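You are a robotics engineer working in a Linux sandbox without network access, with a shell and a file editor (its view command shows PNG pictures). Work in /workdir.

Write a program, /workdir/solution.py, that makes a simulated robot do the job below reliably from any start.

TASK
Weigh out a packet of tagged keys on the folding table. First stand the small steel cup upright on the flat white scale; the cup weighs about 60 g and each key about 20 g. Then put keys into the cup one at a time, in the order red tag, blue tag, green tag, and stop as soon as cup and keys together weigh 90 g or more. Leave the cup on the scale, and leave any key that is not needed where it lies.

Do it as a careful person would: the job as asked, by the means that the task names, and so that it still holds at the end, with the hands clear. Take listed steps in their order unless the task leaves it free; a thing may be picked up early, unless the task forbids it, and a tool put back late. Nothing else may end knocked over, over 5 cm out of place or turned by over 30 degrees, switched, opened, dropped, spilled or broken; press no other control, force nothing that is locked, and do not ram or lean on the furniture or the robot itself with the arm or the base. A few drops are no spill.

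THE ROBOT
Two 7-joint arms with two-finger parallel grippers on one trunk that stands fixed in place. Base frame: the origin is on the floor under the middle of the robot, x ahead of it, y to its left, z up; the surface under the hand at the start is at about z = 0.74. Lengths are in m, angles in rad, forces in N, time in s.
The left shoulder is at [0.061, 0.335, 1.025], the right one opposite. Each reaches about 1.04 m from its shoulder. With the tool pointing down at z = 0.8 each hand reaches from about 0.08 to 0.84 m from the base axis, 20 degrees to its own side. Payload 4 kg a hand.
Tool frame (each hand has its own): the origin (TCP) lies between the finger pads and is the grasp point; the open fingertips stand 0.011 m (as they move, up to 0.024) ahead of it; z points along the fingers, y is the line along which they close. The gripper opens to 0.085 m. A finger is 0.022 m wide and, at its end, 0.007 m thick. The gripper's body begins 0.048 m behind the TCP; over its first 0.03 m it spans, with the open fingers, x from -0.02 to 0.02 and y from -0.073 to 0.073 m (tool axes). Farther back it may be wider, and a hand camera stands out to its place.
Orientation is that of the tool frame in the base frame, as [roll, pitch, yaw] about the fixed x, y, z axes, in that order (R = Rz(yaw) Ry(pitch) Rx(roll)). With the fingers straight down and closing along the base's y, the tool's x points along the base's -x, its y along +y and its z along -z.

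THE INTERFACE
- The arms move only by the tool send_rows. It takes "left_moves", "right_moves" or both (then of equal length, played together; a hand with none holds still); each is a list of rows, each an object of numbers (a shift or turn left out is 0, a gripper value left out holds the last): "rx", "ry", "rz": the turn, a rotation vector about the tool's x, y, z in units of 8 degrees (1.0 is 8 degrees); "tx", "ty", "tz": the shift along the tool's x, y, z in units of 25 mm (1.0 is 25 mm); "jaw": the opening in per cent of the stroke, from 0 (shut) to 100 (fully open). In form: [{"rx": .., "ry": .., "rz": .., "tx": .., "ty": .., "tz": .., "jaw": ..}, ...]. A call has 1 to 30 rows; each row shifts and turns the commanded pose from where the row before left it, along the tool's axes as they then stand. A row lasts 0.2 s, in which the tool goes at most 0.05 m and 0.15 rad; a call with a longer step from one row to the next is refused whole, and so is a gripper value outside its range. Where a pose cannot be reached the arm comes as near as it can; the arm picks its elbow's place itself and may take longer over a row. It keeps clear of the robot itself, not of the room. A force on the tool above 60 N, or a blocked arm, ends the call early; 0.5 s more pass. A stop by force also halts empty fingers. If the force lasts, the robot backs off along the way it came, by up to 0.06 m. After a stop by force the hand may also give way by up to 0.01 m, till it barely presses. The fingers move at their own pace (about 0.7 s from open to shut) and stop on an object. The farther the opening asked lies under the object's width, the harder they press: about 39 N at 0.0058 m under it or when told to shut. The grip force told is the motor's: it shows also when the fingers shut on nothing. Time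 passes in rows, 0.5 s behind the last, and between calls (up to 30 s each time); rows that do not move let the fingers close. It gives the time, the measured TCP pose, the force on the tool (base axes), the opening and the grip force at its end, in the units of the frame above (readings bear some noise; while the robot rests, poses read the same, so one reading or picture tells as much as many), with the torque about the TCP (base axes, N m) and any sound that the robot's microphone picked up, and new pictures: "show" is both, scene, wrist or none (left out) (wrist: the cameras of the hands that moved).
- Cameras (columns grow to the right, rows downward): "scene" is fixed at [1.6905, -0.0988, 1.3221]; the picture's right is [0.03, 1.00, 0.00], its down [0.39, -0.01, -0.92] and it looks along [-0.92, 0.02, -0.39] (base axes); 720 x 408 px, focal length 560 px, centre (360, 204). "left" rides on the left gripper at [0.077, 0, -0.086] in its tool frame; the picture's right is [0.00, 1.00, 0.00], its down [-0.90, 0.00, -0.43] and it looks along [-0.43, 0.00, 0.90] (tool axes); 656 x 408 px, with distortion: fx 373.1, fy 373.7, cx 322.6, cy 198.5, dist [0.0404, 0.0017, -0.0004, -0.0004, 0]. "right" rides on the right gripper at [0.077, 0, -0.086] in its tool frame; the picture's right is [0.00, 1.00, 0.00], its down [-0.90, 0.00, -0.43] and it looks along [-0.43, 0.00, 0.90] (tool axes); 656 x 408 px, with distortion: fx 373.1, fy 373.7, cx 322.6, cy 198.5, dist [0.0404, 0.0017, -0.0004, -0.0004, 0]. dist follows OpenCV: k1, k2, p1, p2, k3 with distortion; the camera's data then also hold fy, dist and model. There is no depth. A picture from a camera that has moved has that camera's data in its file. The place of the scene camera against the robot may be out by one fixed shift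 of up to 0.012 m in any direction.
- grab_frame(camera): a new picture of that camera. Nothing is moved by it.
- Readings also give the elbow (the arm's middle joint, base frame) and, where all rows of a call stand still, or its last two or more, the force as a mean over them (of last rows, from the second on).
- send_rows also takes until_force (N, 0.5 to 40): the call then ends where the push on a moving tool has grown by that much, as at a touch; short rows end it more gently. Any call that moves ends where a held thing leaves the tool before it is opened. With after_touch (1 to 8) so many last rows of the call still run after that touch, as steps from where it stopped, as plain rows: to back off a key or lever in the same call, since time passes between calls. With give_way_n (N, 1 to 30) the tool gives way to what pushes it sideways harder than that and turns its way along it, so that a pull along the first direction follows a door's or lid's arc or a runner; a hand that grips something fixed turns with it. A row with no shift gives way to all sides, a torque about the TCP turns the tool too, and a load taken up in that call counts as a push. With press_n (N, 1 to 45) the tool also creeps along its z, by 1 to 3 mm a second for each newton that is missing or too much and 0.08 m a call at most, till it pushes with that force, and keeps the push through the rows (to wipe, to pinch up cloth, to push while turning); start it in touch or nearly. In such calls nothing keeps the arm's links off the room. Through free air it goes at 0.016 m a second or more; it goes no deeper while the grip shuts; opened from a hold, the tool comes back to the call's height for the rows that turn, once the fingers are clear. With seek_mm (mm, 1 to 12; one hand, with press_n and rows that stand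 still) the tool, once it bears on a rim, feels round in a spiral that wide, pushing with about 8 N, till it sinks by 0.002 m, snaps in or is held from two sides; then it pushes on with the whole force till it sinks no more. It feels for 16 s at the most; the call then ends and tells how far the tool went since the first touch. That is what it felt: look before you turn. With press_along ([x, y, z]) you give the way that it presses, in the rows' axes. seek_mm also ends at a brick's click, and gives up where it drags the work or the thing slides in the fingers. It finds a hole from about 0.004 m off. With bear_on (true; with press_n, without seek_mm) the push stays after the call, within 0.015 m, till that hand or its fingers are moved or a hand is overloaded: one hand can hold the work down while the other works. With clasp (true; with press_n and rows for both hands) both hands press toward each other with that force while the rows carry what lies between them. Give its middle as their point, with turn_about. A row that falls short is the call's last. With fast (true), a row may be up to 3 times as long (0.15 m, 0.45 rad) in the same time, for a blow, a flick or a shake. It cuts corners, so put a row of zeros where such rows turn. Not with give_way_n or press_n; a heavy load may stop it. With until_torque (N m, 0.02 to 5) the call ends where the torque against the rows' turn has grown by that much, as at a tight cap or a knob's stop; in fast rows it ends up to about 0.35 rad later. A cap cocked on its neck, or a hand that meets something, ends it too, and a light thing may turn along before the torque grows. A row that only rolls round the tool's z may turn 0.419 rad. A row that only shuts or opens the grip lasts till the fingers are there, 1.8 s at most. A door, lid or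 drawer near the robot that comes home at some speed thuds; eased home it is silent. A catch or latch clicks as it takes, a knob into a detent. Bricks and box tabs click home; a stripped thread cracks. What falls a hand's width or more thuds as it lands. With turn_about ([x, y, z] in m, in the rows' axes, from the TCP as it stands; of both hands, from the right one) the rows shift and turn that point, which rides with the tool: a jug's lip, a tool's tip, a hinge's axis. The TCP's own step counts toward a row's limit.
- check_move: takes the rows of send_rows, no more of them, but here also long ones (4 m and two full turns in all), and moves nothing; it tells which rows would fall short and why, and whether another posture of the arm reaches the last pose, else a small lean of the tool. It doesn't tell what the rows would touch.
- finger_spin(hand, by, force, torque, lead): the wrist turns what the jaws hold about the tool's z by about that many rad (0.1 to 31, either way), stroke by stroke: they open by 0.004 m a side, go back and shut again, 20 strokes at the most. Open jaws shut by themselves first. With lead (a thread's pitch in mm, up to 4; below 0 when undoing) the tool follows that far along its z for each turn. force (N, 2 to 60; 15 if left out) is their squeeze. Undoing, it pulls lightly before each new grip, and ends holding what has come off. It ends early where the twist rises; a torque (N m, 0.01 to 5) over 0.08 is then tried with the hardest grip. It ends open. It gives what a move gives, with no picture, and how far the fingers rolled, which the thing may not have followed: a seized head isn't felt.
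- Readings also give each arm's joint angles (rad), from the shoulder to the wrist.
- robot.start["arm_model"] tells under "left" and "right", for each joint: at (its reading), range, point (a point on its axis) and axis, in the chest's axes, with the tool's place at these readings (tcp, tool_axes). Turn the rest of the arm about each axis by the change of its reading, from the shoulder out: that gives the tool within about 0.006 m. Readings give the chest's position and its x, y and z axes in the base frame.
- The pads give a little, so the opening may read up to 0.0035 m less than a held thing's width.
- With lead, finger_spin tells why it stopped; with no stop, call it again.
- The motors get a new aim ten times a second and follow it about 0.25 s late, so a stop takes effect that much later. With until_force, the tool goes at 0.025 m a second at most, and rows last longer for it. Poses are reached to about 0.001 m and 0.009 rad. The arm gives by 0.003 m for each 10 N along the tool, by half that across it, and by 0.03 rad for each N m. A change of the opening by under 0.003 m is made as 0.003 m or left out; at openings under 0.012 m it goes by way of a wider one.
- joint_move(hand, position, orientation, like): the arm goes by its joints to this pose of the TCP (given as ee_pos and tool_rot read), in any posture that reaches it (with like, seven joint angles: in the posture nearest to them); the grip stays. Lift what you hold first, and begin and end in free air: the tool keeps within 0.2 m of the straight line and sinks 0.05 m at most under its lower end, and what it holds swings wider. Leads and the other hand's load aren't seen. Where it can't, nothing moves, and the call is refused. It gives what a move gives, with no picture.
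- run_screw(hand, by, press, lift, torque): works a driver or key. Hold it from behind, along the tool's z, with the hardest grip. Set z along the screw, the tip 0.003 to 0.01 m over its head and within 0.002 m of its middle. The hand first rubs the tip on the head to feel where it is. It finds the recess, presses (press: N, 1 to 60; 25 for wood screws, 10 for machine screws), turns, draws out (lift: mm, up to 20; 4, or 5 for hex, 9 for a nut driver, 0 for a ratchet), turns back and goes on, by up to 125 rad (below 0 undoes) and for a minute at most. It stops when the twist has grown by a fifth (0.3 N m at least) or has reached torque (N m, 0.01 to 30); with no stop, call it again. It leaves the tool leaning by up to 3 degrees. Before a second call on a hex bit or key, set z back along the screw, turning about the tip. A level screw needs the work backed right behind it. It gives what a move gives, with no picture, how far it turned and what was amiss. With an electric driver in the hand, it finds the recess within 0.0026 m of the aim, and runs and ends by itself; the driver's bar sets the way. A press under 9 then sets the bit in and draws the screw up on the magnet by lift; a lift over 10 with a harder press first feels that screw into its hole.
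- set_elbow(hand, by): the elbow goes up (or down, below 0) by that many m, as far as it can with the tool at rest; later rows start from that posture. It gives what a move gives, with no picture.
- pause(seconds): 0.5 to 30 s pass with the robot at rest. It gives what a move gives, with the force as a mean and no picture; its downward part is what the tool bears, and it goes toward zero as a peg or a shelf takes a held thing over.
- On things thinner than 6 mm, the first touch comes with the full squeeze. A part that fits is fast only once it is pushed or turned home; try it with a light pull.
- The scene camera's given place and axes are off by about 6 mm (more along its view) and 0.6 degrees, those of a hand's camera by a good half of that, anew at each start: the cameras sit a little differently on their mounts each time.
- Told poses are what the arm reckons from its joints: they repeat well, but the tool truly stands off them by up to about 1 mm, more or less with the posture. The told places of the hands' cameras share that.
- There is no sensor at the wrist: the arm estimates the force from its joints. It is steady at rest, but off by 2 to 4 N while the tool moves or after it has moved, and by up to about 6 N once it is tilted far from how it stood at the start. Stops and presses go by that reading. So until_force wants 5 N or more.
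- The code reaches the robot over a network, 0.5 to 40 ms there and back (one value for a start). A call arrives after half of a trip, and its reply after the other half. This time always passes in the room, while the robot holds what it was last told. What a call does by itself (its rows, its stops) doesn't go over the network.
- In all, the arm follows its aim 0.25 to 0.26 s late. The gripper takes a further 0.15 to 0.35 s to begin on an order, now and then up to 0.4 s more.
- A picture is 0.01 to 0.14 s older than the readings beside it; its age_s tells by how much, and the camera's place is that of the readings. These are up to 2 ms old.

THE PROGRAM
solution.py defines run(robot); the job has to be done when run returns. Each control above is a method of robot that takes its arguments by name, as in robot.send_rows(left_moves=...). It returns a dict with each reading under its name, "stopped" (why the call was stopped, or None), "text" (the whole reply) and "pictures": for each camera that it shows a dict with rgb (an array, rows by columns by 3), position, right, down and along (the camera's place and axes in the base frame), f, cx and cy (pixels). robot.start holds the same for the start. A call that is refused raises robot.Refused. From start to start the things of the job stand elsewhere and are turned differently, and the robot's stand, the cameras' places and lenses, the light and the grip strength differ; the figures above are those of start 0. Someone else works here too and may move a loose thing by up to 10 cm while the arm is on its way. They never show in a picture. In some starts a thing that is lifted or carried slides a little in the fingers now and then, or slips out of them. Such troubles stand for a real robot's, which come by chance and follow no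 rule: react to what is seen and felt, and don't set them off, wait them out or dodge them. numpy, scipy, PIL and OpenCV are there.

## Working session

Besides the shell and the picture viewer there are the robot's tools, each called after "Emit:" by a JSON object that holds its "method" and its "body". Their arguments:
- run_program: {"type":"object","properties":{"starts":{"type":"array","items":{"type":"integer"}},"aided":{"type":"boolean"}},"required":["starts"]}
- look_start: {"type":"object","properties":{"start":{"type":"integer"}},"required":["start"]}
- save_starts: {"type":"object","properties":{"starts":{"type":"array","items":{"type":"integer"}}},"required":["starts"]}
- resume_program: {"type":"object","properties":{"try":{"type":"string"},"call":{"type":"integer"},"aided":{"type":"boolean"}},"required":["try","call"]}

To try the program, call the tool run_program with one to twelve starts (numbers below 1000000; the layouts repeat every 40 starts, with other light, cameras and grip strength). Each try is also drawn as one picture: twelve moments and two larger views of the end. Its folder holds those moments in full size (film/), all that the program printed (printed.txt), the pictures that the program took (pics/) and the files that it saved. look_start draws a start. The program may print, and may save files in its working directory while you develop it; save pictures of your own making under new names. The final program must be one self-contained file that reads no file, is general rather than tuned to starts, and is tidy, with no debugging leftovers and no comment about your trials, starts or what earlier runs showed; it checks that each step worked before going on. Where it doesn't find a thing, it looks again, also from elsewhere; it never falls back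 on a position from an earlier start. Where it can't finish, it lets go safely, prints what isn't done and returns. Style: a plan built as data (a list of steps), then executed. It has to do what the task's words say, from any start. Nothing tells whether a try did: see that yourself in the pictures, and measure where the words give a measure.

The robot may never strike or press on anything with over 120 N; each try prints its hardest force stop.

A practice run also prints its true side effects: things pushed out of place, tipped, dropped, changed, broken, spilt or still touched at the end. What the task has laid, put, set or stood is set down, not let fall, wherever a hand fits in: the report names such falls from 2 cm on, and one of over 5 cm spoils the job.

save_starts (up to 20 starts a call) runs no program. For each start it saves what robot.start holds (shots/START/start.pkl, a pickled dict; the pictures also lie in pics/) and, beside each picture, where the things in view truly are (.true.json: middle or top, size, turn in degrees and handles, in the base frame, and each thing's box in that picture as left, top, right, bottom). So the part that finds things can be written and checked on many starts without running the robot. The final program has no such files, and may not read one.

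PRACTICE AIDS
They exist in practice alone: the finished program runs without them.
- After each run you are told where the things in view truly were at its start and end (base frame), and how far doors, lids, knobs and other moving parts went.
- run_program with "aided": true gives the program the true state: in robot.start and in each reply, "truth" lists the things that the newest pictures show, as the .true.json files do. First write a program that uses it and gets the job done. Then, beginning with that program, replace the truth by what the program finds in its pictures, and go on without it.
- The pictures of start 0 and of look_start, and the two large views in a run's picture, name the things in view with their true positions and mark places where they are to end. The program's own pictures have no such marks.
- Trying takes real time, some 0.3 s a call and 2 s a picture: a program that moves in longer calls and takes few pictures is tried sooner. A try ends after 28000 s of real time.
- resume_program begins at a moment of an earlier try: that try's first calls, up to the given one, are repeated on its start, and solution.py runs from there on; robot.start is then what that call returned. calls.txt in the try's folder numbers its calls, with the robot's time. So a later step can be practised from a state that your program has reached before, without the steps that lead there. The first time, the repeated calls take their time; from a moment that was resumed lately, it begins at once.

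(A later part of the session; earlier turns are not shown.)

View /workdir/view/a.png

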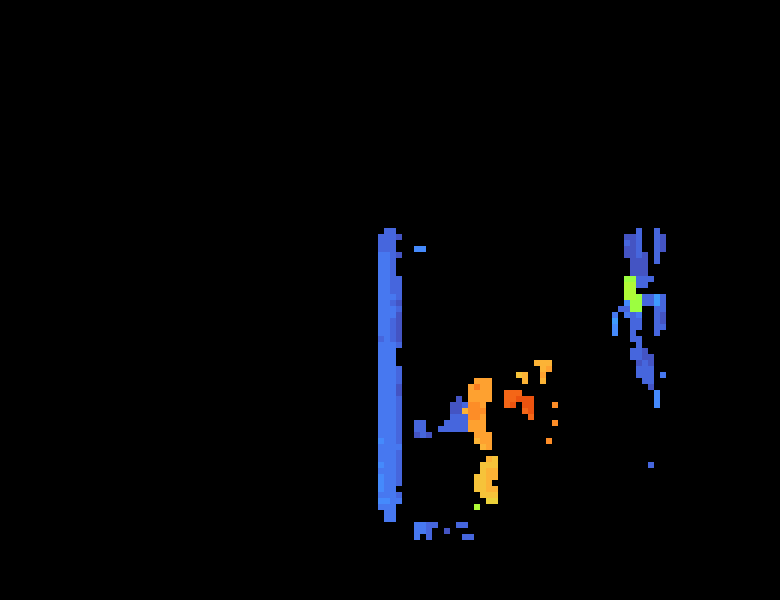

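```bash
cd /workdir && ls && wc -l src/* && cat src/a_head.py && cat dev/build.sh
```

```text
__pycache__
dev
pics
runs
shots
solution.py
src
start0
view
  121 src/a_head.py
  270 src/b_see.py
  259 src/c_move.py
  241 src/d_job.py
  891 total
"""Weigh out tagged keys: stand the steel cup on the scale, then add keys until it shows 90 g.

Everything is found with the hand cameras.  Lengths are in m, angles in rad, poses in the base frame.
"""
import itertools
import math
from collections import namedtuple

import cv2
import numpy as np
from scipy.spatial import cKDTree
from scipy.spatial.transform import Rotation

TARGET_GRAMS, CUP_GRAMS, KEY_GRAMS = 90, 60, 20
KEY_ORDER = ("red", "blue", "green")
TAG_HUES = {"red": (-25, 14), "blue": (188, 235), "green": (100, 165)}

# Shapes of the things.  A key's frame lies under the middle of its tag, with x toward the tip.
TABLE = 0.74
CUP_HEIGHT, CUP_FLOOR, RIM_RADIUS, FOOT_RADIUS = 0.078, 0.004, 0.037, 0.027
SCALE_SIZE, SCALE_CORNER, PAN_SHIFT = (0.22, 0.17, 0.018), 0.02, 0.018
DISPLAY_AT, DISPLAY_SIZE = (-0.085, 0.0), (0.024, 0.06)
TARE_AT, TARE_RADIUS = (-0.085, -0.055), 0.009
TAG_SIZE, BOW_AT, BOW_RADIUS, TIP_AT, BLADE_WIDTH = (0.045, 0.028, 0.008), 0.0325, 0.012, 0.0795, 0.008

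# Shape of the arms.
UPPER_ARM, FOREARM, WRIST_TO_TCP, FULL_GAP = 0.421, 0.314, 0.3095, 0.085

UP = np.array([0.0, 0.0, 1.0])
deg = math.radians


class Trouble(Exception):
    """A step did not work out and has to be tried again."""


# ---------------------------------------------------------------- geometry

def unit(v):
    return np.asarray(v, float) / np.linalg.norm(v)


def wrap(angle):
    return (angle + math.pi) % (2 * math.pi) - math.pi


def heading(angle):
    return np.array([math.cos(angle), math.sin(angle), 0.0])


def bearing(v):
    return math.atan2(v[1], v[0])


def apart(a, b):
    """Level distance between two points."""
    return math.hypot(a[0] - b[0], a[1] - b[1])


def turn(vector):
    return cv2.Rodrigues(np.asarray(vector, float))[0]


def turn_vector(R):
    return Rotation.from_matrix(R).as_rotvec()


def attitude(azimuth, tilt):
    """Tool axes with the camera toward `azimuth` and the fingers tilted that way from straight down."""
    z = math.sin(tilt) * heading(azimuth) - math.cos(tilt) * UP
    x = math.cos(tilt) * heading(azimuth) + math.sin(tilt) * UP
    return np.column_stack([x, np.cross(z, x), z])


class Pose(namedtuple("Pose", "p R")):
    """A frame: its origin p and its axes R."""

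    @staticmethod
    def level(x, y, z, yaw=0.0):
        return Pose(np.array([x, y, z]), turn(UP * yaw))

    def at(self, points):
        return self.p + np.asarray(points, float) @ self.R.T

    def local(self, points):
        return (np.asarray(points, float) - self.p) @ self.R

    def times(self, other):
        return Pose(self.at(other.p), self.R @ other.R)

    def inverse(self):
        return Pose(-self.p @ self.R, self.R.T)

    def shifted(self, by):
        return Pose(self.p + by, self.R)

    def backed(self, by):
        return self.shifted(-by * self.R[:, 2])

    @property
    def yaw(self):
        return bearing(self.R[:, 0])


def fingertip(gap):
    """How far the fingertips stand ahead of the TCP at this opening."""
    return float(np.interp(gap, [0.028, 0.045, 0.06, FULL_GAP], [0.024, 0.022, 0.019, 0.011]))


def climb(score, start, spans, rounds=5, steps=5):
    """Maximise score(rows of parameters) on grids that shrink round the best row."""
    best, spans = np.array(start, float), np.array(spans, float)
    ticks = [np.linspace(-1, 1, steps) if span else [0.0] for span in spans]
    offsets = np.stack(np.meshgrid(*ticks), -1).reshape(-1, len(spans))
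    for _ in range(rounds):
        rows = best + offsets * spans
        values = score(rows)
        best, spans = rows[values.argmax()], spans * 2 / (steps - 1)
    return best, float(values.max())


cd /workdir; cat src/a_head.py src/b_see.py src/c_move.py src/d_job.py > solution.py; python3 -m py_compile solution.py
```

```bash
cd /workdir && cat src/b_see.py
```

```text
# ---------------------------------------------------------------- pictures

class View:
    """One picture with its camera.  Pixels that lie outside or behind the fingers read as NaN."""

    def __init__(self, picture, mount_error=(0.0, 0.0, 0.0), fingers=()):
        self.K = np.array([[picture["f"], 0, picture["cx"]],
                           [0, picture.get("fy", picture["f"]), picture["cy"]], [0, 0, 1.0]])
        axes = np.column_stack([picture["right"], picture["down"], picture["along"]])
        self.R = Rotation.from_matrix(axes).as_matrix()
        self.p = np.array(picture["position"], float) + self.R @ mount_error
        raw, lens = np.ascontiguousarray(picture["rgb"], np.uint8), np.array(picture.get("dist", [0.0] * 5), float)
        self.rgb = cv2.undistort(raw, self.K, lens)
        self.free = cv2.undistort(np.full(raw.shape[:2], 255, np.uint8), self.K, lens)
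        for corners in fingers:
            cv2.fillConvexPoly(self.free, cv2.convexHull(self.pixel(corners).astype(np.int32)), 0)
        self.free = cv2.erode(self.free, np.ones((5, 5), np.uint8)) == 255
        smooth = cv2.GaussianBlur(self.rgb.astype(np.float32), (0, 0), 0.8)
        self.hsv = cv2.cvtColor(smooth / 255, cv2.COLOR_RGB2HSV)
        self.tone = np.log(smooth + 20)
        self.tone[~self.free] = self.hsv[~self.free] = np.nan

    def pixel(self, points):
        seen = (np.asarray(points) - self.p) @ (self.K @ self.R.T).T
        return seen[..., :2] / np.maximum(seen[..., 2:], 1e-3)

    def ray(self, pixels):
        pixels = np.asarray(pixels, float)
        return np.concatenate([pixels, np.ones_like(pixels[..., :1])], -1) @ (self.R @ np.linalg.inv(self.K)).T

    def on_level(self, pixels, z):
        ray = self.ray(pixels)
        return self.p + ray * (z - self.p[2]) / np.minimum(ray[..., 2:], -1e-3)

    def sample(self, points, image):
        pixels = self.pixel(points).astype(np.float32)
        count = pixels.size // 2
        table = np.resize(pixels, (count // 1024 + 1, 1024, 2))
        values = cv2.remap(image, table, None, cv2.INTER_LINEAR, borderValue=[np.nan] * 4)
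        return values.reshape((-1,) + image.shape[2:])[:count].reshape(pixels.shape[:-1] + image.shape[2:])

    def edge(self, points, normals):
        """Strength (0 to 1) of the picture's edges across these normals."""
        step = normals * 1.3 / self.K[0, 0] * np.linalg.norm(points - self.p, axis=-1, keepdims=True)
        jump = np.linalg.norm(self.sample(points + step, self.tone) - self.sample(points - step, self.tone), axis=-1)
        return jump / (jump + 0.25)


def raster(frame, length, width, cell):
    """Points of a level picture round a frame, with the frame's x at the top."""
    xs, ys = (np.linspace(size / 2, -size / 2, round(size / cell) + 1) for size in (length, width))
    return frame.at(np.stack(np.meshgrid(xs, ys, [0.0], indexing="ij"), -1)[:, :, 0])


# An outline is an array of rows [x, y, z, nx, ny, nz]: points on a thing's edges with their normals.

def arc(centre, radius, count, first=0.0, last=2 * math.pi, z=0.0):
    normals = np.array([heading(first + (last - first) * (i + 0.5) / count) for i in range(count)])
    return np.hstack([np.append(centre, z) + radius * normals, normals])


def stroke(start, end, normal, count):
    return np.hstack([np.linspace(start, end, count), np.tile(normal, (count, 1))])


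def sides(centre, size, corner, spacing, z=0.0):
    parts = []
    for axis, sign in itertools.product((0, 1), (1, -1)):
        normal, run = sign * np.eye(3)[axis], np.eye(3)[1 - axis] * (size[1 - axis] / 2 - corner)
        middle = np.append(centre, z) + normal * size[axis] / 2
        parts.append(stroke(middle - run, middle + run, normal, round(2 * run.sum() / spacing) + 1))
    return np.vstack(parts)


RIM_OUTLINE = arc((0, 0), RIM_RADIUS, 72)
SCALE_OUTLINE = np.vstack([sides((0, 0), SCALE_SIZE, SCALE_CORNER, 0.006),
                           sides(DISPLAY_AT, DISPLAY_SIZE, 0.002, 0.004), arc(TARE_AT, TARE_RADIUS, 20)])
TAG_OUTLINE = sides((0, 0), TAG_SIZE, 0.004, 0.003, z=TAG_SIZE[2] - 0.002)
BLADE_OUTLINE = np.vstack(
    [arc((BOW_AT, 0), BOW_RADIUS, 8, side * deg(30), side * deg(125), z=0.002) for side in (1, -1)]
    + [stroke((0.047, side * BLADE_WIDTH / 2, 0.002), (0.077, side * BLADE_WIDTH / 2, 0.002), (0, side, 0), 12)
       for side in (1, -1)])
PAD_OUTLINE = np.vstack([part * [1, side, 1, 1, side, 1] for side in (1, -1) for part in (
    stroke((-0.011, 0.0427, -0.024), (-0.011, 0.0427, 0.004), (0, 1, 0), 10),
    stroke((0.011, 0.0441, -0.025), (0.011, 0.0441, 0.006), (0, 1, 0), 10),
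    stroke((0.011, 0.0495, -0.025), (0.011, 0.0495, 0.006), (0, 1, 0), 10),
    stroke((0.0102, 0.0435, 0.0095), (0.0102, 0.049, 0.0095), (0.7, 0, 0.7), 8),
    stroke((0.011, 0.044, -0.0265), (0.011, 0.049, -0.0265), (0.7, 0, 0.7), 8),
    stroke((0.009, 0.0425, -0.0265), (-0.009, 0.0425, -0.0265), (0, 1, 0), 6))])


def outline_score(views, outline, rows):
    """Mean edge strength of an outline laid at each row [x, y, z, yaw]; hidden points count as faint."""
    axes = Rotation.from_euler("z", rows[:, 3:]).as_matrix().transpose(0, 2, 1)
    points, normals = outline[:, :3] @ axes + rows[:, None, :3], outline[:, 3:] @ axes
    return np.mean([np.nan_to_num(view.edge(points, normals), nan=0.2).mean(1) for view in views], 0)


def fit_outline(views, outline, start, spans):
    row, score = climb(lambda rows: outline_score(views, outline, rows), start, spans, rounds=4, steps=7)
    return Pose.level(*row), score


def sweep_outline(views, outline, centre, span, yaws, cell):
    """The row [x, y, z, yaw] round `centre` at which the views' edges run most nearly along the outline."""
    points = raster(Pose.level(*centre), span, span, cell)
    field = np.zeros(points.shape[:2], np.complex64)
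    witnesses = np.zeros(points.shape[:2], np.float32)
    for view in views:
        picture = view.sample(points, view.tone)
        slope = cv2.Sobel(picture, -1, 0, 1) + 1j * cv2.Sobel(picture, -1, 1, 0)
        lines = (slope ** 2).sum(2) * (1 / ((np.abs(slope) ** 2).sum(2) + 0.3))
        field += np.nan_to_num(lines)
        witnesses += ~np.isnan(lines)
    field /= np.maximum(witnesses, 1)
    half = math.ceil(np.linalg.norm(outline[:, :2], axis=1).max() / cell) + 1
    found = []
    for yaw in yaws:
        spots, normals = ((outline[:, i] + 1j * outline[:, i + 1]) * np.exp(1j * yaw) for i in (0, 3))
        kernel = np.zeros((2 * half + 1,) * 2, np.complex64)
        np.add.at(kernel, tuple(np.rint(half - part / cell).astype(int) for part in (spots.real, spots.imag)),
                  normals ** 2 / len(outline))
        match = sum(cv2.filter2D(part(field).copy(), -1, part(kernel).copy(), borderType=cv2.BORDER_CONSTANT)
                    for part in (np.real, np.imag))
        found.append((float(match.max()), [*points.reshape(-1, 3)[match.argmax()], yaw]))
    return max(found)


def measure_mount(view, tool):
    """How far a hand camera sits off its told place (in its own axes), judged by the open fingers."""
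    points, normals = tool.at(PAD_OUTLINE[:, :3]), PAD_OUTLINE[:, 3:] @ tool.R.T

    def score(errors):
        return np.nan_to_num(view.edge(points - (errors @ view.R.T)[:, None], normals)).mean(1)

    rough, _ = climb(score, (0, 0, 0), (0.007, 0.007, 0.017), rounds=1, steps=25)
    return climb(score, rough, (0.001, 0.001, 0.002), rounds=3)[0]


def typical(views, points):
    """The median hue, saturation and value that the views show at these points (NaN if none shows them)."""
    values = np.vstack([view.sample(points, view.hsv).reshape(-1, 3) for view in views])
    values = values[~np.isnan(values[:, 0])]
    return np.median(values, 0) if len(values) else np.full(3, np.nan)


def find_scale(views, around, span):
    """The frame in the middle of the scale's top (x points away from the display), or None."""
    match, row = sweep_outline(views, SCALE_OUTLINE, (*around[:2], TABLE + SCALE_SIZE[2]), span,
                               np.arange(0, 2 * math.pi, deg(3)), 0.003)
    scale, _ = fit_outline(views, SCALE_OUTLINE, row, (0.005, 0.005, 0, deg(3)))
    _, saturation, value = typical(views, scale.at(SCALE_OUTLINE[:, :3] * 0.85))
    return scale if match > 0.45 and saturation < 0.3 and value > 0.4 else None


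def find_cup(views, around, span, levels, slack=0.0):
    """The middle of the upright cup's rim, sought within `slack` of the given heights, or None."""
    match, row = max(sweep_outline(views, RIM_OUTLINE, (*around[:2], z), span, [0.0], 0.002) for z in levels)
    rim, _ = fit_outline(views, RIM_OUTLINE, row, (0.004, 0.004, slack, 0))
    _, saturation, _ = typical(views, rim.at(RIM_OUTLINE[:, :3] * 0.85))
    return rim.p if match > 0.55 and saturation < 0.42 else None


def tag_patches(view, colour):
    """The pixels of each patch that has this tag's colour, largest patch first."""
    low, high = TAG_HUES[colour]
    hue, saturation, value = np.moveaxis(view.hsv, -1, 0)
    mask = ((hue - low) % 360 < high - low) & (saturation > (0.36 if colour == "blue" else 0.25)) & (value > 0.25)
    mask = cv2.morphologyEx(mask.astype(np.uint8), cv2.MORPH_OPEN, np.ones((3, 3), np.uint8))
    _, labels, stats, _ = cv2.connectedComponentsWithStats(mask)
    order = 1 + np.argsort(-stats[1:, cv2.CC_STAT_AREA])
    return [np.argwhere(labels == label)[:, ::-1] for label in order[:12] if stats[label, cv2.CC_STAT_AREA] > 40]


def find_key(view, colour, support):
    """The frame of the lying key with this tag, or None.  support(point) is the height of what it lies on."""
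    found = []
    for pixels in tag_patches(view, colour):
        floor = support(view.on_level(pixels.mean(0), TABLE + SCALE_SIZE[2]))
        spots = view.on_level(pixels, floor + TAG_SIZE[2] - 0.002)[:, :2]
        centre, size, angle = cv2.minAreaRect(spots.astype(np.float32))
        if not (0.02 < min(size) < 0.04 and 0.03 < max(size) < 0.058):
            continue
        for quarter in range(4):
            key, _ = fit_outline([view], np.vstack([TAG_OUTLINE, BLADE_OUTLINE]),
                                 (*centre, floor, deg(angle + 90 * quarter)), (0.003, 0.003, 0, deg(7)))
            row = np.array([[*key.p, key.yaw]])
            tag, blade = (outline_score([view], part, row)[0] for part in (TAG_OUTLINE, BLADE_OUTLINE))
            hue = view.sample(key.at([(x, 0, 0.002) for x in np.linspace(0.028, 0.075, 16)]), view.hsv)[:, 0]
            brass = np.mean((hue > 36) & (hue < 75))
            if tag > 0.3 and brass > 0.25:
                found.append((tag + blade + 0.3 * brass, len(found), key))
    return max(found)[2] if found else None


DIGIT_ROWS = """
..++#++... ....++.... ..++++.... ..+++++... .....++... .+++++++.. ..+++++... .++++++++. ..+++++... ..++#++...
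.+#####+.. ..+###+... .######+.. .######+.. ....###+.. .#######+. .+#####+.. +########+ .#######+. .#######+.
+##++###+. .#####+... +###+###+. +##++###+. ...+###+.. +##++++... +###+###+. .+++++###+ +##+++##+. +###++##+.
+##...##+. .++.##+... +#+..+##+. +++..+##+. ..+####+.. +##+...... ###...+... .....+##+. +##...###. +##+..+##+
###...###. ....##+... .....+##+. .....+##+. ..+####+.. +##++++... ###+...... .....###.. +##+.+##+. +##+..+##+
###...###. ....##+... ....+###+. ...+###+.. .+##++#+.. +#######+. #######+.. ....+##+.. .#######.. +##+..###+
###...###. ....##+... ...+###+.. ..+####+.. +#++++#+.. +###++###+ ########+. ...+##+... .+#####+.. .########+
###...###. ....##+... ..+###+... ....+###+. +#+.+##+.. ......###+ ###..+##+. ...+##+... +##+++##+. .+#######+
###...###. ....##+... .+##+..... .....+###. #########+ ......+##+ ###...###. ...###.... ###...###+ .....++##+
+##...##+. ....##+... +##+...... +#+..+###+ +########+ +++...###+ ###..+##+. ..+##+.... ###...###+ .++..+##+.
+##++###.. .+++###++. +####++++. +###+###+. ....++#+.. +#######+. +###+###+. ..+##+.... ###+++###. .###+###+.
.+#####+.. .########. +#######+. .+#####+.. .....+#+.. .+#####+.. .+#####+.. ..+##..... +#######+. .+#####+..
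..++++.... .......... .......... ...+++.... .......... ...+++.... ..++++.... ...+...... ..+++++... ...+++....
"""
DIGITS = [np.array([[".+#".index(mark) / 2 for mark in row] for row in glyph], np.float32)
          for glyph in zip(*(line.split() for line in DIGIT_ROWS.strip().splitlines()))]


def read_display(view, scale):
    """The grams on the display, which reads like '60 g' in letters of even pitch, or None."""
    points = raster(scale.times(Pose.level(*DISPLAY_AT, 0)), 0.022, 0.057, 0.00025)
    grey = np.exp(view.sample(points, view.tone)).mean(2)
    dark, light = np.percentile(grey, [3, 80])
    if not light > 1.3 * dark:
        return None
    ink = np.clip((light - grey) / (light - dark), 0, 1).astype(np.float32)
    columns = np.flatnonzero((ink > 0.5).sum(0) > 2)
    width = columns[-1] - columns[0]
    count = 1 + int(width > 138) + int(width > 180)
    pitch = 46.5 if count < 3 else 44.2
    ink, number = np.pad(ink, 20), 0
    for place in range(count):
        left = max(0, round(20 + columns[-1] - (1.5 + count - place) * pitch - 7))
        cell = ink[14:98, left:left + round(pitch) + 14]
        shapes = (cv2.resize(digit, (round(pitch * 1.03), round(pitch * 1.4))) for digit in DIGITS)
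        scores = [cv2.matchTemplate(cell, shape, cv2.TM_CCOEFF_NORMED).max() for shape in shapes]
        if max(scores) < 0.7:
            return None
        number = 10 * number + int(np.argmax(scores))
    return number


def stereo_points(left, middle, right):
    """Points of the room on which three pictures, taken side by side, agree."""
    depths, reach = [], 112
    matcher = cv2.StereoSGBM_create(8, reach, 7, P1=400, P2=1600, disp12MaxDiff=1, uniquenessRatio=12,
                                    speckleWindowSize=100, speckleRange=1, mode=cv2.STEREO_SGBM_MODE_HH4)

    def detail(rgb):
        grey = np.log(cv2.cvtColor(rgb, cv2.COLOR_RGB2GRAY) + 20.0)
        return np.clip(128 + 150 * (cv2.GaussianBlur(grey, (0, 0), 0.8) - cv2.GaussianBlur(grey, (0, 0), 8)), 0, 255)

    for other in (left, right):
        base = (other.p - middle.p) @ middle.R[:, 0]
        flip = slice(None, None, 1 if base > 0 else -1)
        align = middle.K @ middle.R.T @ other.R @ np.linalg.inv(other.K)
        pair = (middle.rgb, cv2.warpPerspective(other.rgb, align, other.rgb.shape[1::-1]))
        pair = [np.pad(detail(rgb)[:, flip], ((0, 0), (reach + 8, 0))).astype(np.uint8) for rgb in pair]
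        shift = matcher.compute(*pair)[:, reach + 8:][:, flip] / 16
        depths.append(np.where(shift > 8, middle.K[0, 0] * abs(base) / np.maximum(shift, 1), np.nan))
    texture = cv2.blur(np.abs(cv2.Sobel(detail(middle.rgb), -1, 1, 0)), (5, 5))
    sure = middle.free & (texture > 10) & (np.abs(depths[0] - depths[1]) < 0.015)
    sure = cv2.morphologyEx(sure.astype(np.uint8), cv2.MORPH_OPEN, np.ones((3, 3), np.uint8)) > 0
    return middle.p + middle.ray(np.argwhere(sure)[:, ::-1]) * np.mean(depths, 0)[sure][:, None]


def finger_corners(tool, gap):
    """Corners of two hulls that cover the fingers in the hand's own picture."""
    half, tip = gap / 2, fingertip(gap) + 0.001
    corners = np.array([(0.012, half - 0.001, tip), (-0.012, half - 0.001, tip), (0.012, half + 0.011, tip),
                        (-0.012, half - 0.001, -0.05), (0.02, half + 0.05, -0.035), (0.02, half, -0.05)])
    return [tool.at(corners * [1, side, 1]) for side in (1, -1)]
```

```bash
cd /workdir && cat src/c_move.py
```

```text
# ---------------------------------------------------------------- free space

# Bodies are arrays of balls, rows [x, y, z, radius].

def mirrored(balls):
    return np.vstack([balls, np.multiply(balls, [1, -1, 1, 1])])


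def finger_balls(gap):
    half, tip = gap / 2, fingertip(gap)
    return mirrored([(x, half + 0.0037, tip - back, 0.0037)
                     for x in (-0.0073, 0, 0.0073) for back in (0.004, 0.011, 0.018, 0.026, 0.034)])


def hand_balls(gap):
    half, tip = gap / 2, fingertip(gap)
    knuckles = [(x, half + out, tip - back, radius) for x in (-0.007, 0.007)
                for out, back, radius in ((0.009, 0.028, 0.005), (0.012, 0.042, 0.008), (0.016, 0.06, 0.013))]
    palm = [(0, 0.022, -0.068, 0.022), (0, 0.048, -0.072, 0.024), (0.055, 0.028, -0.165, 0.028)]
    trunk = [(0, 0, z, 0.046) for z in np.arange(-0.105, -0.33, -0.04)]
    return np.vstack([mirrored(knuckles + palm), trunk, [(0.083, 0, -0.098, 0.03)]])


KEY_BALLS = np.vstack([mirrored([(x, 0.01, 0.004, 0.004) for x in (-0.0185, -0.006, 0.006, 0.0185)]),
                       mirrored([(BOW_AT, 0.009, 0.002, 0.003)]),
                       [(x, 0, 0.002, 0.003) for x in np.linspace(0.028, TIP_AT - 0.003, 8)]])
CUP_BALLS = np.array([(*(heading(deg(a)) * (radius - 0.005) + UP * z), 0.005) for a in range(0, 360, 30)
                      for radius, z in ((RIM_RADIUS, -0.005), (FOOT_RADIUS, 0.005 - CUP_HEIGHT))])
NO_BALLS = np.zeros((0, 4))


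def placed(frame, balls):
    return np.hstack([frame.at(balls[:, :3]), balls[:, 3:]])


def box_distance(points, centre, size, corner=0.0):
    over = np.abs(points - centre) - np.divide(size, 2)
    flat = np.linalg.norm(np.maximum(over[:, :2] + corner, 0), axis=1) - corner
    return np.hypot(np.maximum(flat, 0), np.maximum(over[:, 2], 0))


class Room:
    """What is known to be on the table."""

    def __init__(self):
        self.scale = None
        self.cup = None
        self.keys = {}
        self.clutter = cKDTree([(0, 0, -1)])

    @property
    def pan(self):
        return self.scale.at((PAN_SHIFT, 0, 0))

    def over_scale(self, point, border=0.0):
        return bool((np.abs(self.scale.local(point)[:2]) < np.divide(SCALE_SIZE[:2], 2) + border).all())

    def support(self, point):
        return self.scale.p[2] if self.over_scale(point) else TABLE

    def set_clutter(self, points):
        """Take these points, other than the cup's, as the tops of solid things that are to be left alone."""
        points = points[points[:, 2] > TABLE + 0.03]
        if self.cup is not None:
            points = points[np.linalg.norm((points - self.cup)[:, :2], axis=1) > RIM_RADIUS + 0.018]
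        cells, counts = np.unique(np.rint(points / 0.008), axis=0, return_counts=True)
        tops = cells[counts >= 8] * 0.008
        columns = np.vstack([tops - UP * drop for drop in np.arange(0, 0.3, 0.016)] + [(0, 0, -1)])
        self.clutter = cKDTree(np.unique(columns.round(3), axis=0))

    def clearance(self, balls, ignore=()):
        """The least distance between the balls and anything that is not named in `ignore`."""
        points = balls[:, :3]
        gaps = [self.clutter.query(points, distance_upper_bound=0.15)[0]]
        if "table" not in ignore:
            gaps.append(points[:, 2] - TABLE)
        if self.scale is not None and "scale" not in ignore:
            gaps.append(box_distance(self.scale.local(points), (0, 0, -SCALE_SIZE[2] / 2), SCALE_SIZE, SCALE_CORNER))
        if self.cup is not None and "cup" not in ignore:
            spots = np.column_stack([np.linalg.norm((points - self.cup)[:, :2], axis=1) - RIM_RADIUS + 0.0015,
                                     points[:, 2] - self.cup[2] + 0.0015])
            wall = np.array([FOOT_RADIUS - RIM_RADIUS, -CUP_HEIGHT])
            along = np.clip(spots @ wall / (wall @ wall), 0, 1)
            gaps.append(np.linalg.norm(spots - along[:, None] * wall, axis=1) - 0.0015)
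        for colour, key in self.keys.items():
            if colour not in ignore:
                spots = key.local(points)
                gaps += [box_distance(spots, (0, 0, 0.004), TAG_SIZE),
                         box_distance(spots, (BOW_AT, 0, 0.002), (0.024, 0.024, 0.004), BOW_RADIUS),
                         box_distance(spots, (TIP_AT - 0.02, 0, 0.002), (0.04, BLADE_WIDTH, 0.004))]
        return float((np.min(gaps, 0) - balls[:, 3]).min())


# ---------------------------------------------------------------- the hands

class Hand:
    """One arm with its gripper and camera."""

    def __init__(self, robot, side, room, readings):
        self.robot, self.side, self.room, self.readings = robot, side, room, readings
        model = robot.start["arm_model"][side]
        self.shoulder = np.add(robot.start["chest position"], model["point"][1])
        self.spin_sign = -np.sign(np.dot(model["axis"][6], model["tool_axes"][2]))
        self.base_sign = np.sign(model["axis"][0][2])
        plain = View(robot.start["pictures"][side])
        self.mount_error = measure_mount(plain, self.pose)
        self.camera = self.pose.inverse().times(Pose(plain.p, plain.R))
        self.load, self.load_balls = None, NO_BALLS

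    def reading(self, name):
        return self.readings[f"{self.side}_{name}"]

    @property
    def pose(self):
        return Pose(np.array(self.reading("ee_pos")), Rotation.from_euler("xyz", self.reading("tool_rot")).as_matrix())

    @property
    def gap(self):
        return self.reading("finger_gap")

    def look(self):
        picture = self.robot.grab_frame(camera=self.side)["pictures"][self.side]
        return View(picture, self.mount_error, finger_corners(self.pose, self.gap))

    def facing(self, target, distance, azimuth, tilt):
        """The tool pose from which the camera looks straight at the target."""
        R = attitude(azimuth, tilt)
        return Pose(target - R @ (self.camera.p + distance * self.camera.R[:, 2]), R)

    def outward(self, point):
        return bearing(point - self.shoulder)

    def swing_and_roll(self, pose):
        """The fingers' lean from straight down, as a turn vector, and the camera's roll from facing outward."""
        axis = np.cross(-UP, pose.R[:, 2])
        swing = axis / max(np.linalg.norm(axis), 1e-9) * math.acos(np.clip(-pose.R[2, 2], -1, 1))
        return swing, wrap(bearing(turn(-swing) @ pose.R[:, 0]) - self.outward(pose.p))

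    def forearm(self, pose):
        """Elbow and wrist for this tool pose with the elbow up, or None where the arm cannot hold it."""
        wrist = pose.backed(WRIST_TO_TCP).p
        span = np.linalg.norm(wrist - self.shoulder)
        if not 0.3 < span < UPPER_ARM + FOREARM - 0.012:
            return None
        line = (wrist - self.shoulder) / span
        along = (UPPER_ARM ** 2 - FOREARM ** 2 + span ** 2) / (2 * span)
        elbow = self.shoulder + along * line + math.sqrt(UPPER_ARM ** 2 - along ** 2) * unit(UP - line[2] * line)
        return (elbow, wrist) if unit(wrist - elbow) @ pose.R[:, 2] > math.cos(1.95) else None

    def clearance(self, poses, gap, ignore=(), load=NO_BALLS):
        """The least room round the arm, hand and load at these poses; below 0 where one is out of reach."""
        body, limbs = np.vstack([hand_balls(gap), load]), []
        for pose in poses:
            joints = self.forearm(pose)
            if joints is None:
                return -1.0
            limbs += [placed(pose, body), np.hstack([np.linspace(*joints, 6), np.full((6, 1), 0.05)])]
        return self.room.clearance(np.vstack(limbs), ignore)

    def sweep(self, corners):
        """Poses, 0.02 m and 0.1 rad apart, from the present pose through the corners, never winding up the wrist."""
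        last = self.pose
        swing, roll = self.swing_and_roll(last)
        joints = self.reading("joint angles")
        wound = self.spin_sign * (joints[6] + joints[4] * math.cos(joints[5]))
        roll, poses = wound + wrap(roll - wound), []
        for corner in corners:
            new_swing, new_roll = self.swing_and_roll(corner)
            if abs(wrap(new_roll - roll)) < deg(30) and abs(roll + wrap(new_roll - roll)) < deg(200):
                new_roll = roll + wrap(new_roll - roll)
            angle = np.linalg.norm(new_swing - swing) + abs(new_roll - roll)
            count = max(1, math.ceil(max(np.linalg.norm(corner.p - last.p) / 0.02, angle / 0.1)))
            for part in np.arange(1, count + 1) / count:
                p = last.p + part * (corner.p - last.p)
                R = turn(swing + part * (new_swing - swing)) @ attitude(
                    self.outward(p) + roll + part * (new_roll - roll), 0)
                reach = p - WRIST_TO_TCP * R[:, 2] - self.shoulder
                excess = np.linalg.norm(reach) - (UPPER_ARM + FOREARM - 0.015)
                poses.append(Pose(p - unit(reach * [1, 1, 0]) * 1.15 * max(excess, 0) * (part < 1), R))
            last, swing, roll = corner, new_swing, new_roll
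        return poses

    def send(self, rows, **options):
        """Play rows; returns why they were stopped, if they were."""
        for first in range(0, len(rows), 30):
            self.readings.update(self.robot.send_rows(**{f"{self.side}_moves": rows[first:first + 30]}, **options))
            if self.readings["stopped"]:
                break
        return self.readings["stopped"]

    def follow(self, poses, pace=0.02, **options):
        rows, last = [], self.pose
        for pose in poses:
            step = last.inverse().times(pose)
            spin = turn_vector(step.R)
            count = max(1, math.ceil(max(np.linalg.norm(step.p) / (pace * 1.05), np.linalg.norm(spin) / 0.12)))
            for i in range(count):
                values = (*(turn(-spin * i / count) @ step.p / count / 0.025), *(spin / count / deg(8)))
                rows.append(dict(zip(("tx", "ty", "tz", "rx", "ry", "rz"), map(float, values))))
            last = pose
        return self.send(rows, **options)

    def miss(self, goal):
        return np.linalg.norm(self.pose.p - goal.p) + 0.1 * np.linalg.norm(turn_vector(self.pose.R.T @ goal.R))

    def run_to(self, poses, pace=0.02):
        """Follow the poses and make sure of the last one."""
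        for _ in range(3):
            stopped = self.follow(poses, pace)
            if stopped:
                raise Trouble(f"the {self.side} hand was {stopped}")
            if not 0.003 < self.miss(poses[-1]) < 0.03:
                break
            poses = poses[-1:]
        if self.miss(poses[-1]) > 0.008:
            raise Trouble(f"the {self.side} hand fell short of its place")

    def travel(self, goal, margin=0.025):
        """Go to the goal by the lowest way that is clear of everything known."""
        start = self.pose
        load, ignore = np.vstack([finger_balls(self.gap), self.load_balls]), (self.load,)
        ends = min(self.clearance([pose], self.gap, ignore, load) for pose in (start, goal))
        ways = []
        for level in [None, *(max(start.p[2], goal.p[2]) + np.arange(0, 0.3, 0.02))]:
            corners = [] if level is None else [end.shifted(UP * (level - end.p[2])) for end in (start, goal)]
            poses = self.sweep([pose for pose in corners if min(np.linalg.norm(pose.p - end.p) for end in (start, goal)) > 0.002] + [goal])
            ways.append((self.clearance(poses, self.gap, ignore, load), poses))
            if ways[-1][0] >= min(margin, max(ends, 0.004)) - 0.002:
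                return self.run_to(poses, 0.02 if self.load else 0.04)
        room, poses = max(ways, key=lambda way: way[0])
        if room < 0.002:
            raise Trouble(f"the {self.side} hand has no clear way")
        return self.run_to(poses)

    def feel(self, goal, pace=0.003, force=6):
        """Creep toward the goal; True if something was touched on the way."""
        stopped = self.follow([goal], pace, until_force=force)
        if stopped and "as was asked" not in stopped:
            raise Trouble(f"the {self.side} hand was {stopped}")
        return bool(stopped)

    def set_gap(self, gap):
        if abs(gap - self.gap) > 0.003:
            self.send([{"jaw": min(100.0, 100 * gap / FULL_GAP)}])

    def grip(self, name, least, most):
        """Shut the fingers on a thing whose width lies between the bounds."""
        self.send([{"jaw": 0}])
        if not least < self.gap < most:
            raise Trouble(f"the fingers shut to {self.gap:.3f} m, not on the {name}")

    def take_posture(self, goal):
        """Go by the joints to a pose in free air, ending with the elbow up and the wrist unwound."""
        like = [self.base_sign * self.outward(goal.p), 0.5, 0.0, 1.4, 0.0, 1.0, 0.0]
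        self.readings.update(self.robot.joint_move(
            hand=self.side, position=goal.p.tolist(), like=[float(angle) for angle in like],
            orientation=Rotation.from_matrix(goal.R).as_euler("xyz").tolist()))
```

```bash
cd /workdir && cat src/d_job.py
```

```text
# ---------------------------------------------------------------- choosing grips

KeyGrip = namedtuple("KeyGrip", "cost hand hold gap")


def key_in_cup(room, azimuth, lean, height, aside=0.0):
    """A key's frame with its tip `height` over the cup's floor and its tag leaning toward `azimuth`."""
    x = -math.cos(lean) * UP - math.sin(lean) * heading(azimuth)
    y = heading(azimuth - math.pi / 2)
    tip = room.cup + UP * (CUP_FLOOR - CUP_HEIGHT + height) - heading(azimuth) * 0.04 * math.sin(lean) + y * aside
    R = np.column_stack([x, y, np.cross(x, y)])
    return Pose(tip - R @ (TIP_AT, 0, 0.002), R)


def plan_release(hand, hold, colour):
    """(cost, entry pose, release pose) of the best way to stand a held key in the cup, or None."""
    room, options = hand.room, []
    for turned, lean in itertools.product((0, -15, 15, -30, 30), (20, 12, 4)):
        azimuth = hand.outward(room.cup) + deg(turned)
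        for height in np.arange(0.004, 0.03, 0.003):
            key = key_in_cup(room, azimuth, deg(lean), height)
            release = key.times(hold)
            entry = release.shifted(UP * (CUP_HEIGHT + 0.012 - height) + heading(azimuth) * 0.012)
            poses = [release.shifted((entry.p - release.p) * part) for part in (0, 0.25, 1)]
            if abs(hand.swing_and_roll(release)[1]) > deg(100):
                break
            space = hand.clearance(poses, 0.038, (colour,), finger_balls(0.038))
            if space > 0.004:
                fall = height + 0.05 * (math.cos(deg(lean)) - math.cos(deg(36)))
                options.append((100 * fall + abs(turned) / 60, entry, release))
            if space > 0.004 or space == -1:
                break
    return min(options, key=lambda option: option[0], default=None)


def key_grips(hands, colour):
    """The grips that can take the lying key by its tag's sides, best first.  `hold` is the tool in the key's frame."""
    room, grips = hands[0].room, []
    key = room.keys[colour]
    for hand, tilt, side, flipped in itertools.product(hands, (10, 0, 20, -10, -20, 35, -35, 50, -50), (0, 5, -5), (0, 1)):
        R = turn((deg(side), 0, 0)) @ (attitude(0, deg(tilt)) if flipped else attitude(math.pi, -deg(tilt)))
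        for along, gap in itertools.product((-0.009, -0.004, 0.001, 0.006), (0.044, 0.037)):
            lowest = placed(Pose(np.zeros(3), R), finger_balls(TAG_SIZE[1]))
            centre = R @ (0, 0, fingertip(TAG_SIZE[1]) - 0.004)
            hold = Pose(np.array([along - centre[0], -centre[1], 0.001 - (lowest[:, 2] - lowest[:, 3]).min()]), R)
            pose = key.times(hold)
            poses = [pose, pose.shifted(UP * 0.03), pose.shifted(UP * 0.065)]
            roll = abs(hand.swing_and_roll(pose)[1])
            if roll > deg(180 if hand.side == "left" else 150):
                break
            space = hand.clearance(poses, gap, (colour,))
            if space == -1:
                break
            under = ("table", colour) + (("scale",) if room.over_scale(key.p) else ())
            fingers = room.clearance(placed(pose, finger_balls(gap)), under)
            if space > 0.004 and fingers > 0.001:
                cost = (abs(tilt - 8) / 15 + abs(side) / 4 + 60 * (along + 0.009) + 60 * (0.044 - gap) + 5 * flipped
                        + 150 * max(0.02 - space, 0) + 600 * max(0.004 - fingers, 0)
                        + max(roll - deg(165), 0) * 4 + (hand.side == "right"))
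                grips.append(KeyGrip(cost, hand, hold, gap))
    return sorted(grips, key=lambda grip: grip.cost)


def plan_cup(hands):
    """(hand, grasp pose, pose on the pan) for the roomiest way to move the upright cup, or None."""
    room, options = hands[0].room, []
    for hand, tilt, azimuth in itertools.product(hands, (45, 35, 55), range(-80, 81, 10)):
        grasp = Pose(room.cup - UP * 0.022, attitude(deg(azimuth), deg(tilt)))
        place = Pose(room.pan + UP * (CUP_HEIGHT - 0.022), attitude(hand.outward(room.pan), deg(tilt)))
        poses = [grasp, grasp.backed(0.04), grasp.backed(0.08), grasp.shifted(UP * 0.07), place, place.shifted(UP * 0.06)]
        space = hand.clearance(poses, FULL_GAP, ("cup",))
        fingers = room.clearance(placed(grasp, finger_balls(FULL_GAP)), ("cup",))
        if min(space, fingers) > 0.003:
            skew = abs(wrap(deg(azimuth) - hand.outward(room.cup)))
            cost = skew + abs(tilt - 45) / 30 + 60 * max(0.035 - space, 0) + 60 * max(0.012 - fingers, 0)
            options.append((cost, hand, grasp, place))
    return min(options, key=lambda option: option[0])[1:] if options else None


# ---------------------------------------------------------------- the job

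class Job:
    def __init__(self, robot):
        self.robot, self.room, readings = robot, Room(), dict(robot.start)
        self.hands = [Hand(robot, side, self.room, readings) for side in ("left", "right")]
        self.left, self.right = self.hands
        self.active = None
        self.grams, self.packed = 0, []

    def park(self, hand):
        rest = hand.shoulder + (0.3, 0, 0.09)
        hand.travel(Pose(rest, attitude(0, 0)))

    def use(self, hand):
        """Make room for this hand."""
        if self.active not in (None, hand):
            self.park(self.active)
        self.active = hand
        return hand

    def view_from(self, target, distance, hands=None):
        """A picture of the target from above, by the hand at work if it can reach."""
        for hand in hands or sorted(self.hands, key=lambda hand: hand is not self.active):
            for tilt, turned in itertools.product((33, 42, 52, 62), (0, -25, 25)):
                pose = hand.facing(target, distance, hand.outward(target) + deg(turned), deg(tilt))
                if hand.clearance([pose], FULL_GAP, load=finger_balls(FULL_GAP)) > 0.02:
                    self.use(hand).travel(pose)
                    hand.set_gap(FULL_GAP)
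                    return hand.look()
        raise Trouble("no hand can look there")

    def unfold(self):
        for hand in self.hands:
            hand.run_to([hand.pose.shifted(UP * max(1.13 - hand.pose.p[2], 0))])
        self.left.take_posture(Pose(self.left.shoulder + (0.3, 0, 0.09), attitude(0, 0)))
        self.right.take_posture(Pose(np.array([0.58, -0.26, 1.15]), attitude(0, deg(25))))
        self.active = self.right

    def survey(self):
        hand, views, points = self.use(self.right), [], []
        for x, y, z, way in ((0.58, -0.22, 1.15, 1), (0.74, -0.17, 1.11, -1)):
            three = []
            for side in (-1, 0, 1):
                hand.run_to([Pose(np.array([x, y + 0.04 * side * way, z]), attitude(0, deg(25)))], 0.04)
                three.append(hand.look())
            views += three
            points.append(stereo_points(*three))
        self.room.scale = find_scale(views, (0.72, -0.12), 0.8)
        self.room.cup = find_cup(views, (0.72, -0.12), 0.8, TABLE + CUP_HEIGHT + np.array([0.003, 0.014]), 0.007)
        if self.room.scale is None or self.room.cup is None:
            raise Trouble("the scale or the cup is not in view")
        self.room.set_clutter(np.vstack(points))
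        for view in views[::-1]:
            self.note_keys(view)

    def note_keys(self, view):
        found = {colour: find_key(view, colour, self.room.support) for colour in KEY_ORDER if colour not in self.packed}
        found = {colour: key for colour, key in found.items() if key is not None}
        self.room.keys.update(found)
        return found

    def inspect(self):
        room = self.room
        view = self.view_from(room.scale.at((-0.02, 0, 0.03)), 0.25)
        room.scale = find_scale([view], room.scale.p, 0.45)
        room.cup = find_cup([view], room.pan, 0.25, [room.pan[2] + CUP_HEIGHT])
        self.grams = read_display(view, room.scale)
        print("inspect", room.scale.p, room.cup, self.grams)

    def stand_cup(self):
        room = self.room
        for _ in range(4):
            hand, grasp, place = plan_cup(self.hands)
            self.use(hand).set_gap(FULL_GAP)
            hand.travel(grasp.backed(0.075))
            before = room.cup
            cup = find_cup([hand.look()], before, 0.36, [before[2]], 0.005)
            print("cup", before, cup)
            if cup is None:
                raise Trouble("cup is gone")
            room.cup = cup
            if apart(cup, before) < 0.012:
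                break
        grasp = Pose(room.cup - UP * 0.022, grasp.R)
        hand.run_to([grasp.backed(0.06), grasp.backed(0.05)])
        hand.run_to([grasp], 0.01)
        hand.grip("cup", 0.062, 0.078)
        hand.load, hand.load_balls = "cup", placed(hand.pose.inverse().times(Pose.level(*room.cup)), CUP_BALLS)
        hand.look()
        hand.run_to([grasp.shifted(UP * 0.03)], 0.01)
        hand.travel(place.shifted(UP * 0.025), 0.02)
        hand.look()
        print("gap", hand.gap, hand.feel(place.shifted(-UP * 0.015), force=5), hand.pose.p - place.p)
        hand.set_gap(FULL_GAP)
        hand.load, hand.load_balls = None, NO_BALLS
        room.cup = room.pan + UP * CUP_HEIGHT
        hand.run_to([hand.pose.backed(0.075)], 0.01)
        self.inspect()

    def add_key(self, colour):
        room = self.room
        if self.grams >= TARGET_GRAMS:
            return
        for _ in range(4):
            if colour not in room.keys:
                self.note_keys(self.view_from(np.array([0.66, 0.03, TABLE]), 0.36))
            grips = key_grips(self.hands, colour)
            options = [(grip, plan_release(grip.hand, grip.hold, colour)) for grip in grips[:12]]
            grip, release = min((o for o in options if o[1]), key=lambda o: o[0].cost + o[1][0])
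            hand, before = self.use(grip.hand), room.keys[colour]
            print(colour, hand.side, round(grip.cost, 2), round(release[0], 2), grip.hold.p, grip.hold.R[:, 2], grip.gap, hand.swing_and_roll(before.times(grip.hold)))
            hand.travel(before.times(grip.hold).shifted(UP * 0.065))
            hand.set_gap(grip.gap)
            key = self.note_keys(hand.look()).get(colour)
            print("key", before.p, before.yaw, key and (key.p, key.yaw))
            if key is None:
                del room.keys[colour]
            elif apart(key.p, before.p) < 0.008 and abs(wrap(key.yaw - before.yaw)) < deg(8):
                break
        grasp = key.times(grip.hold)
        hand.run_to([grasp.shifted(UP * 0.04), grasp.shifted(UP * 0.012)])
        print("touch", hand.feel(grasp.shifted(-UP * 0.012)), hand.pose.p - grasp.p)
        hand.follow([hand.pose.shifted(UP * 0.0022)])
        hand.grip("tag", 0.022, 0.032)
        hold = key.inverse().times(hand.pose)
        hand.load, hand.load_balls = colour, placed(hold.inverse(), KEY_BALLS)
        del room.keys[colour]
        hand.look()
        away = unit((key.p - room.scale.p) * [1, 1, 0]) * (0.015 if room.over_scale(key.p, 0.03) else 0)
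        hand.run_to([hand.pose.shifted(away + UP * 0.001), hand.pose.shifted(away + UP * 0.035)], 0.01)
        _, entry, release = plan_release(hand, hold, colour)
        hand.travel(entry, 0.012)
        hand.look()
        hand.run_to([release.shifted((entry.p - release.p) * 0.35)], 0.012)
        print("gap", hand.gap, hand.feel(release), hand.pose.p - release.p, hand.pose.R[:, 2])
        hand.look()
        self.robot.grab_frame(camera="scene")
        hand.set_gap(0.038)
        hand.load, hand.load_balls = None, NO_BALLS
        hand.run_to([hand.pose.backed(0.02), hand.pose.backed(0.04).shifted(UP * 0.04)], 0.01)
        self.packed.append(colour)
        self.inspect()

    def withdraw(self):
        self.park(self.active)


PLAN = [(Job.unfold,), (Job.survey,), (Job.stand_cup,), *((Job.add_key, colour) for colour in KEY_ORDER), (Job.withdraw,)]


def run(robot):
    np.set_printoptions(precision=4, suppress=True)
    job = Job(robot)
    for action, *args in PLAN:
        try:
            action(job, *args)
        except Trouble as trouble:
            print("TROUBLE", action.__name__, args, trouble)
            job.active.look()
            robot.grab_frame(camera="scene")
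            return
```

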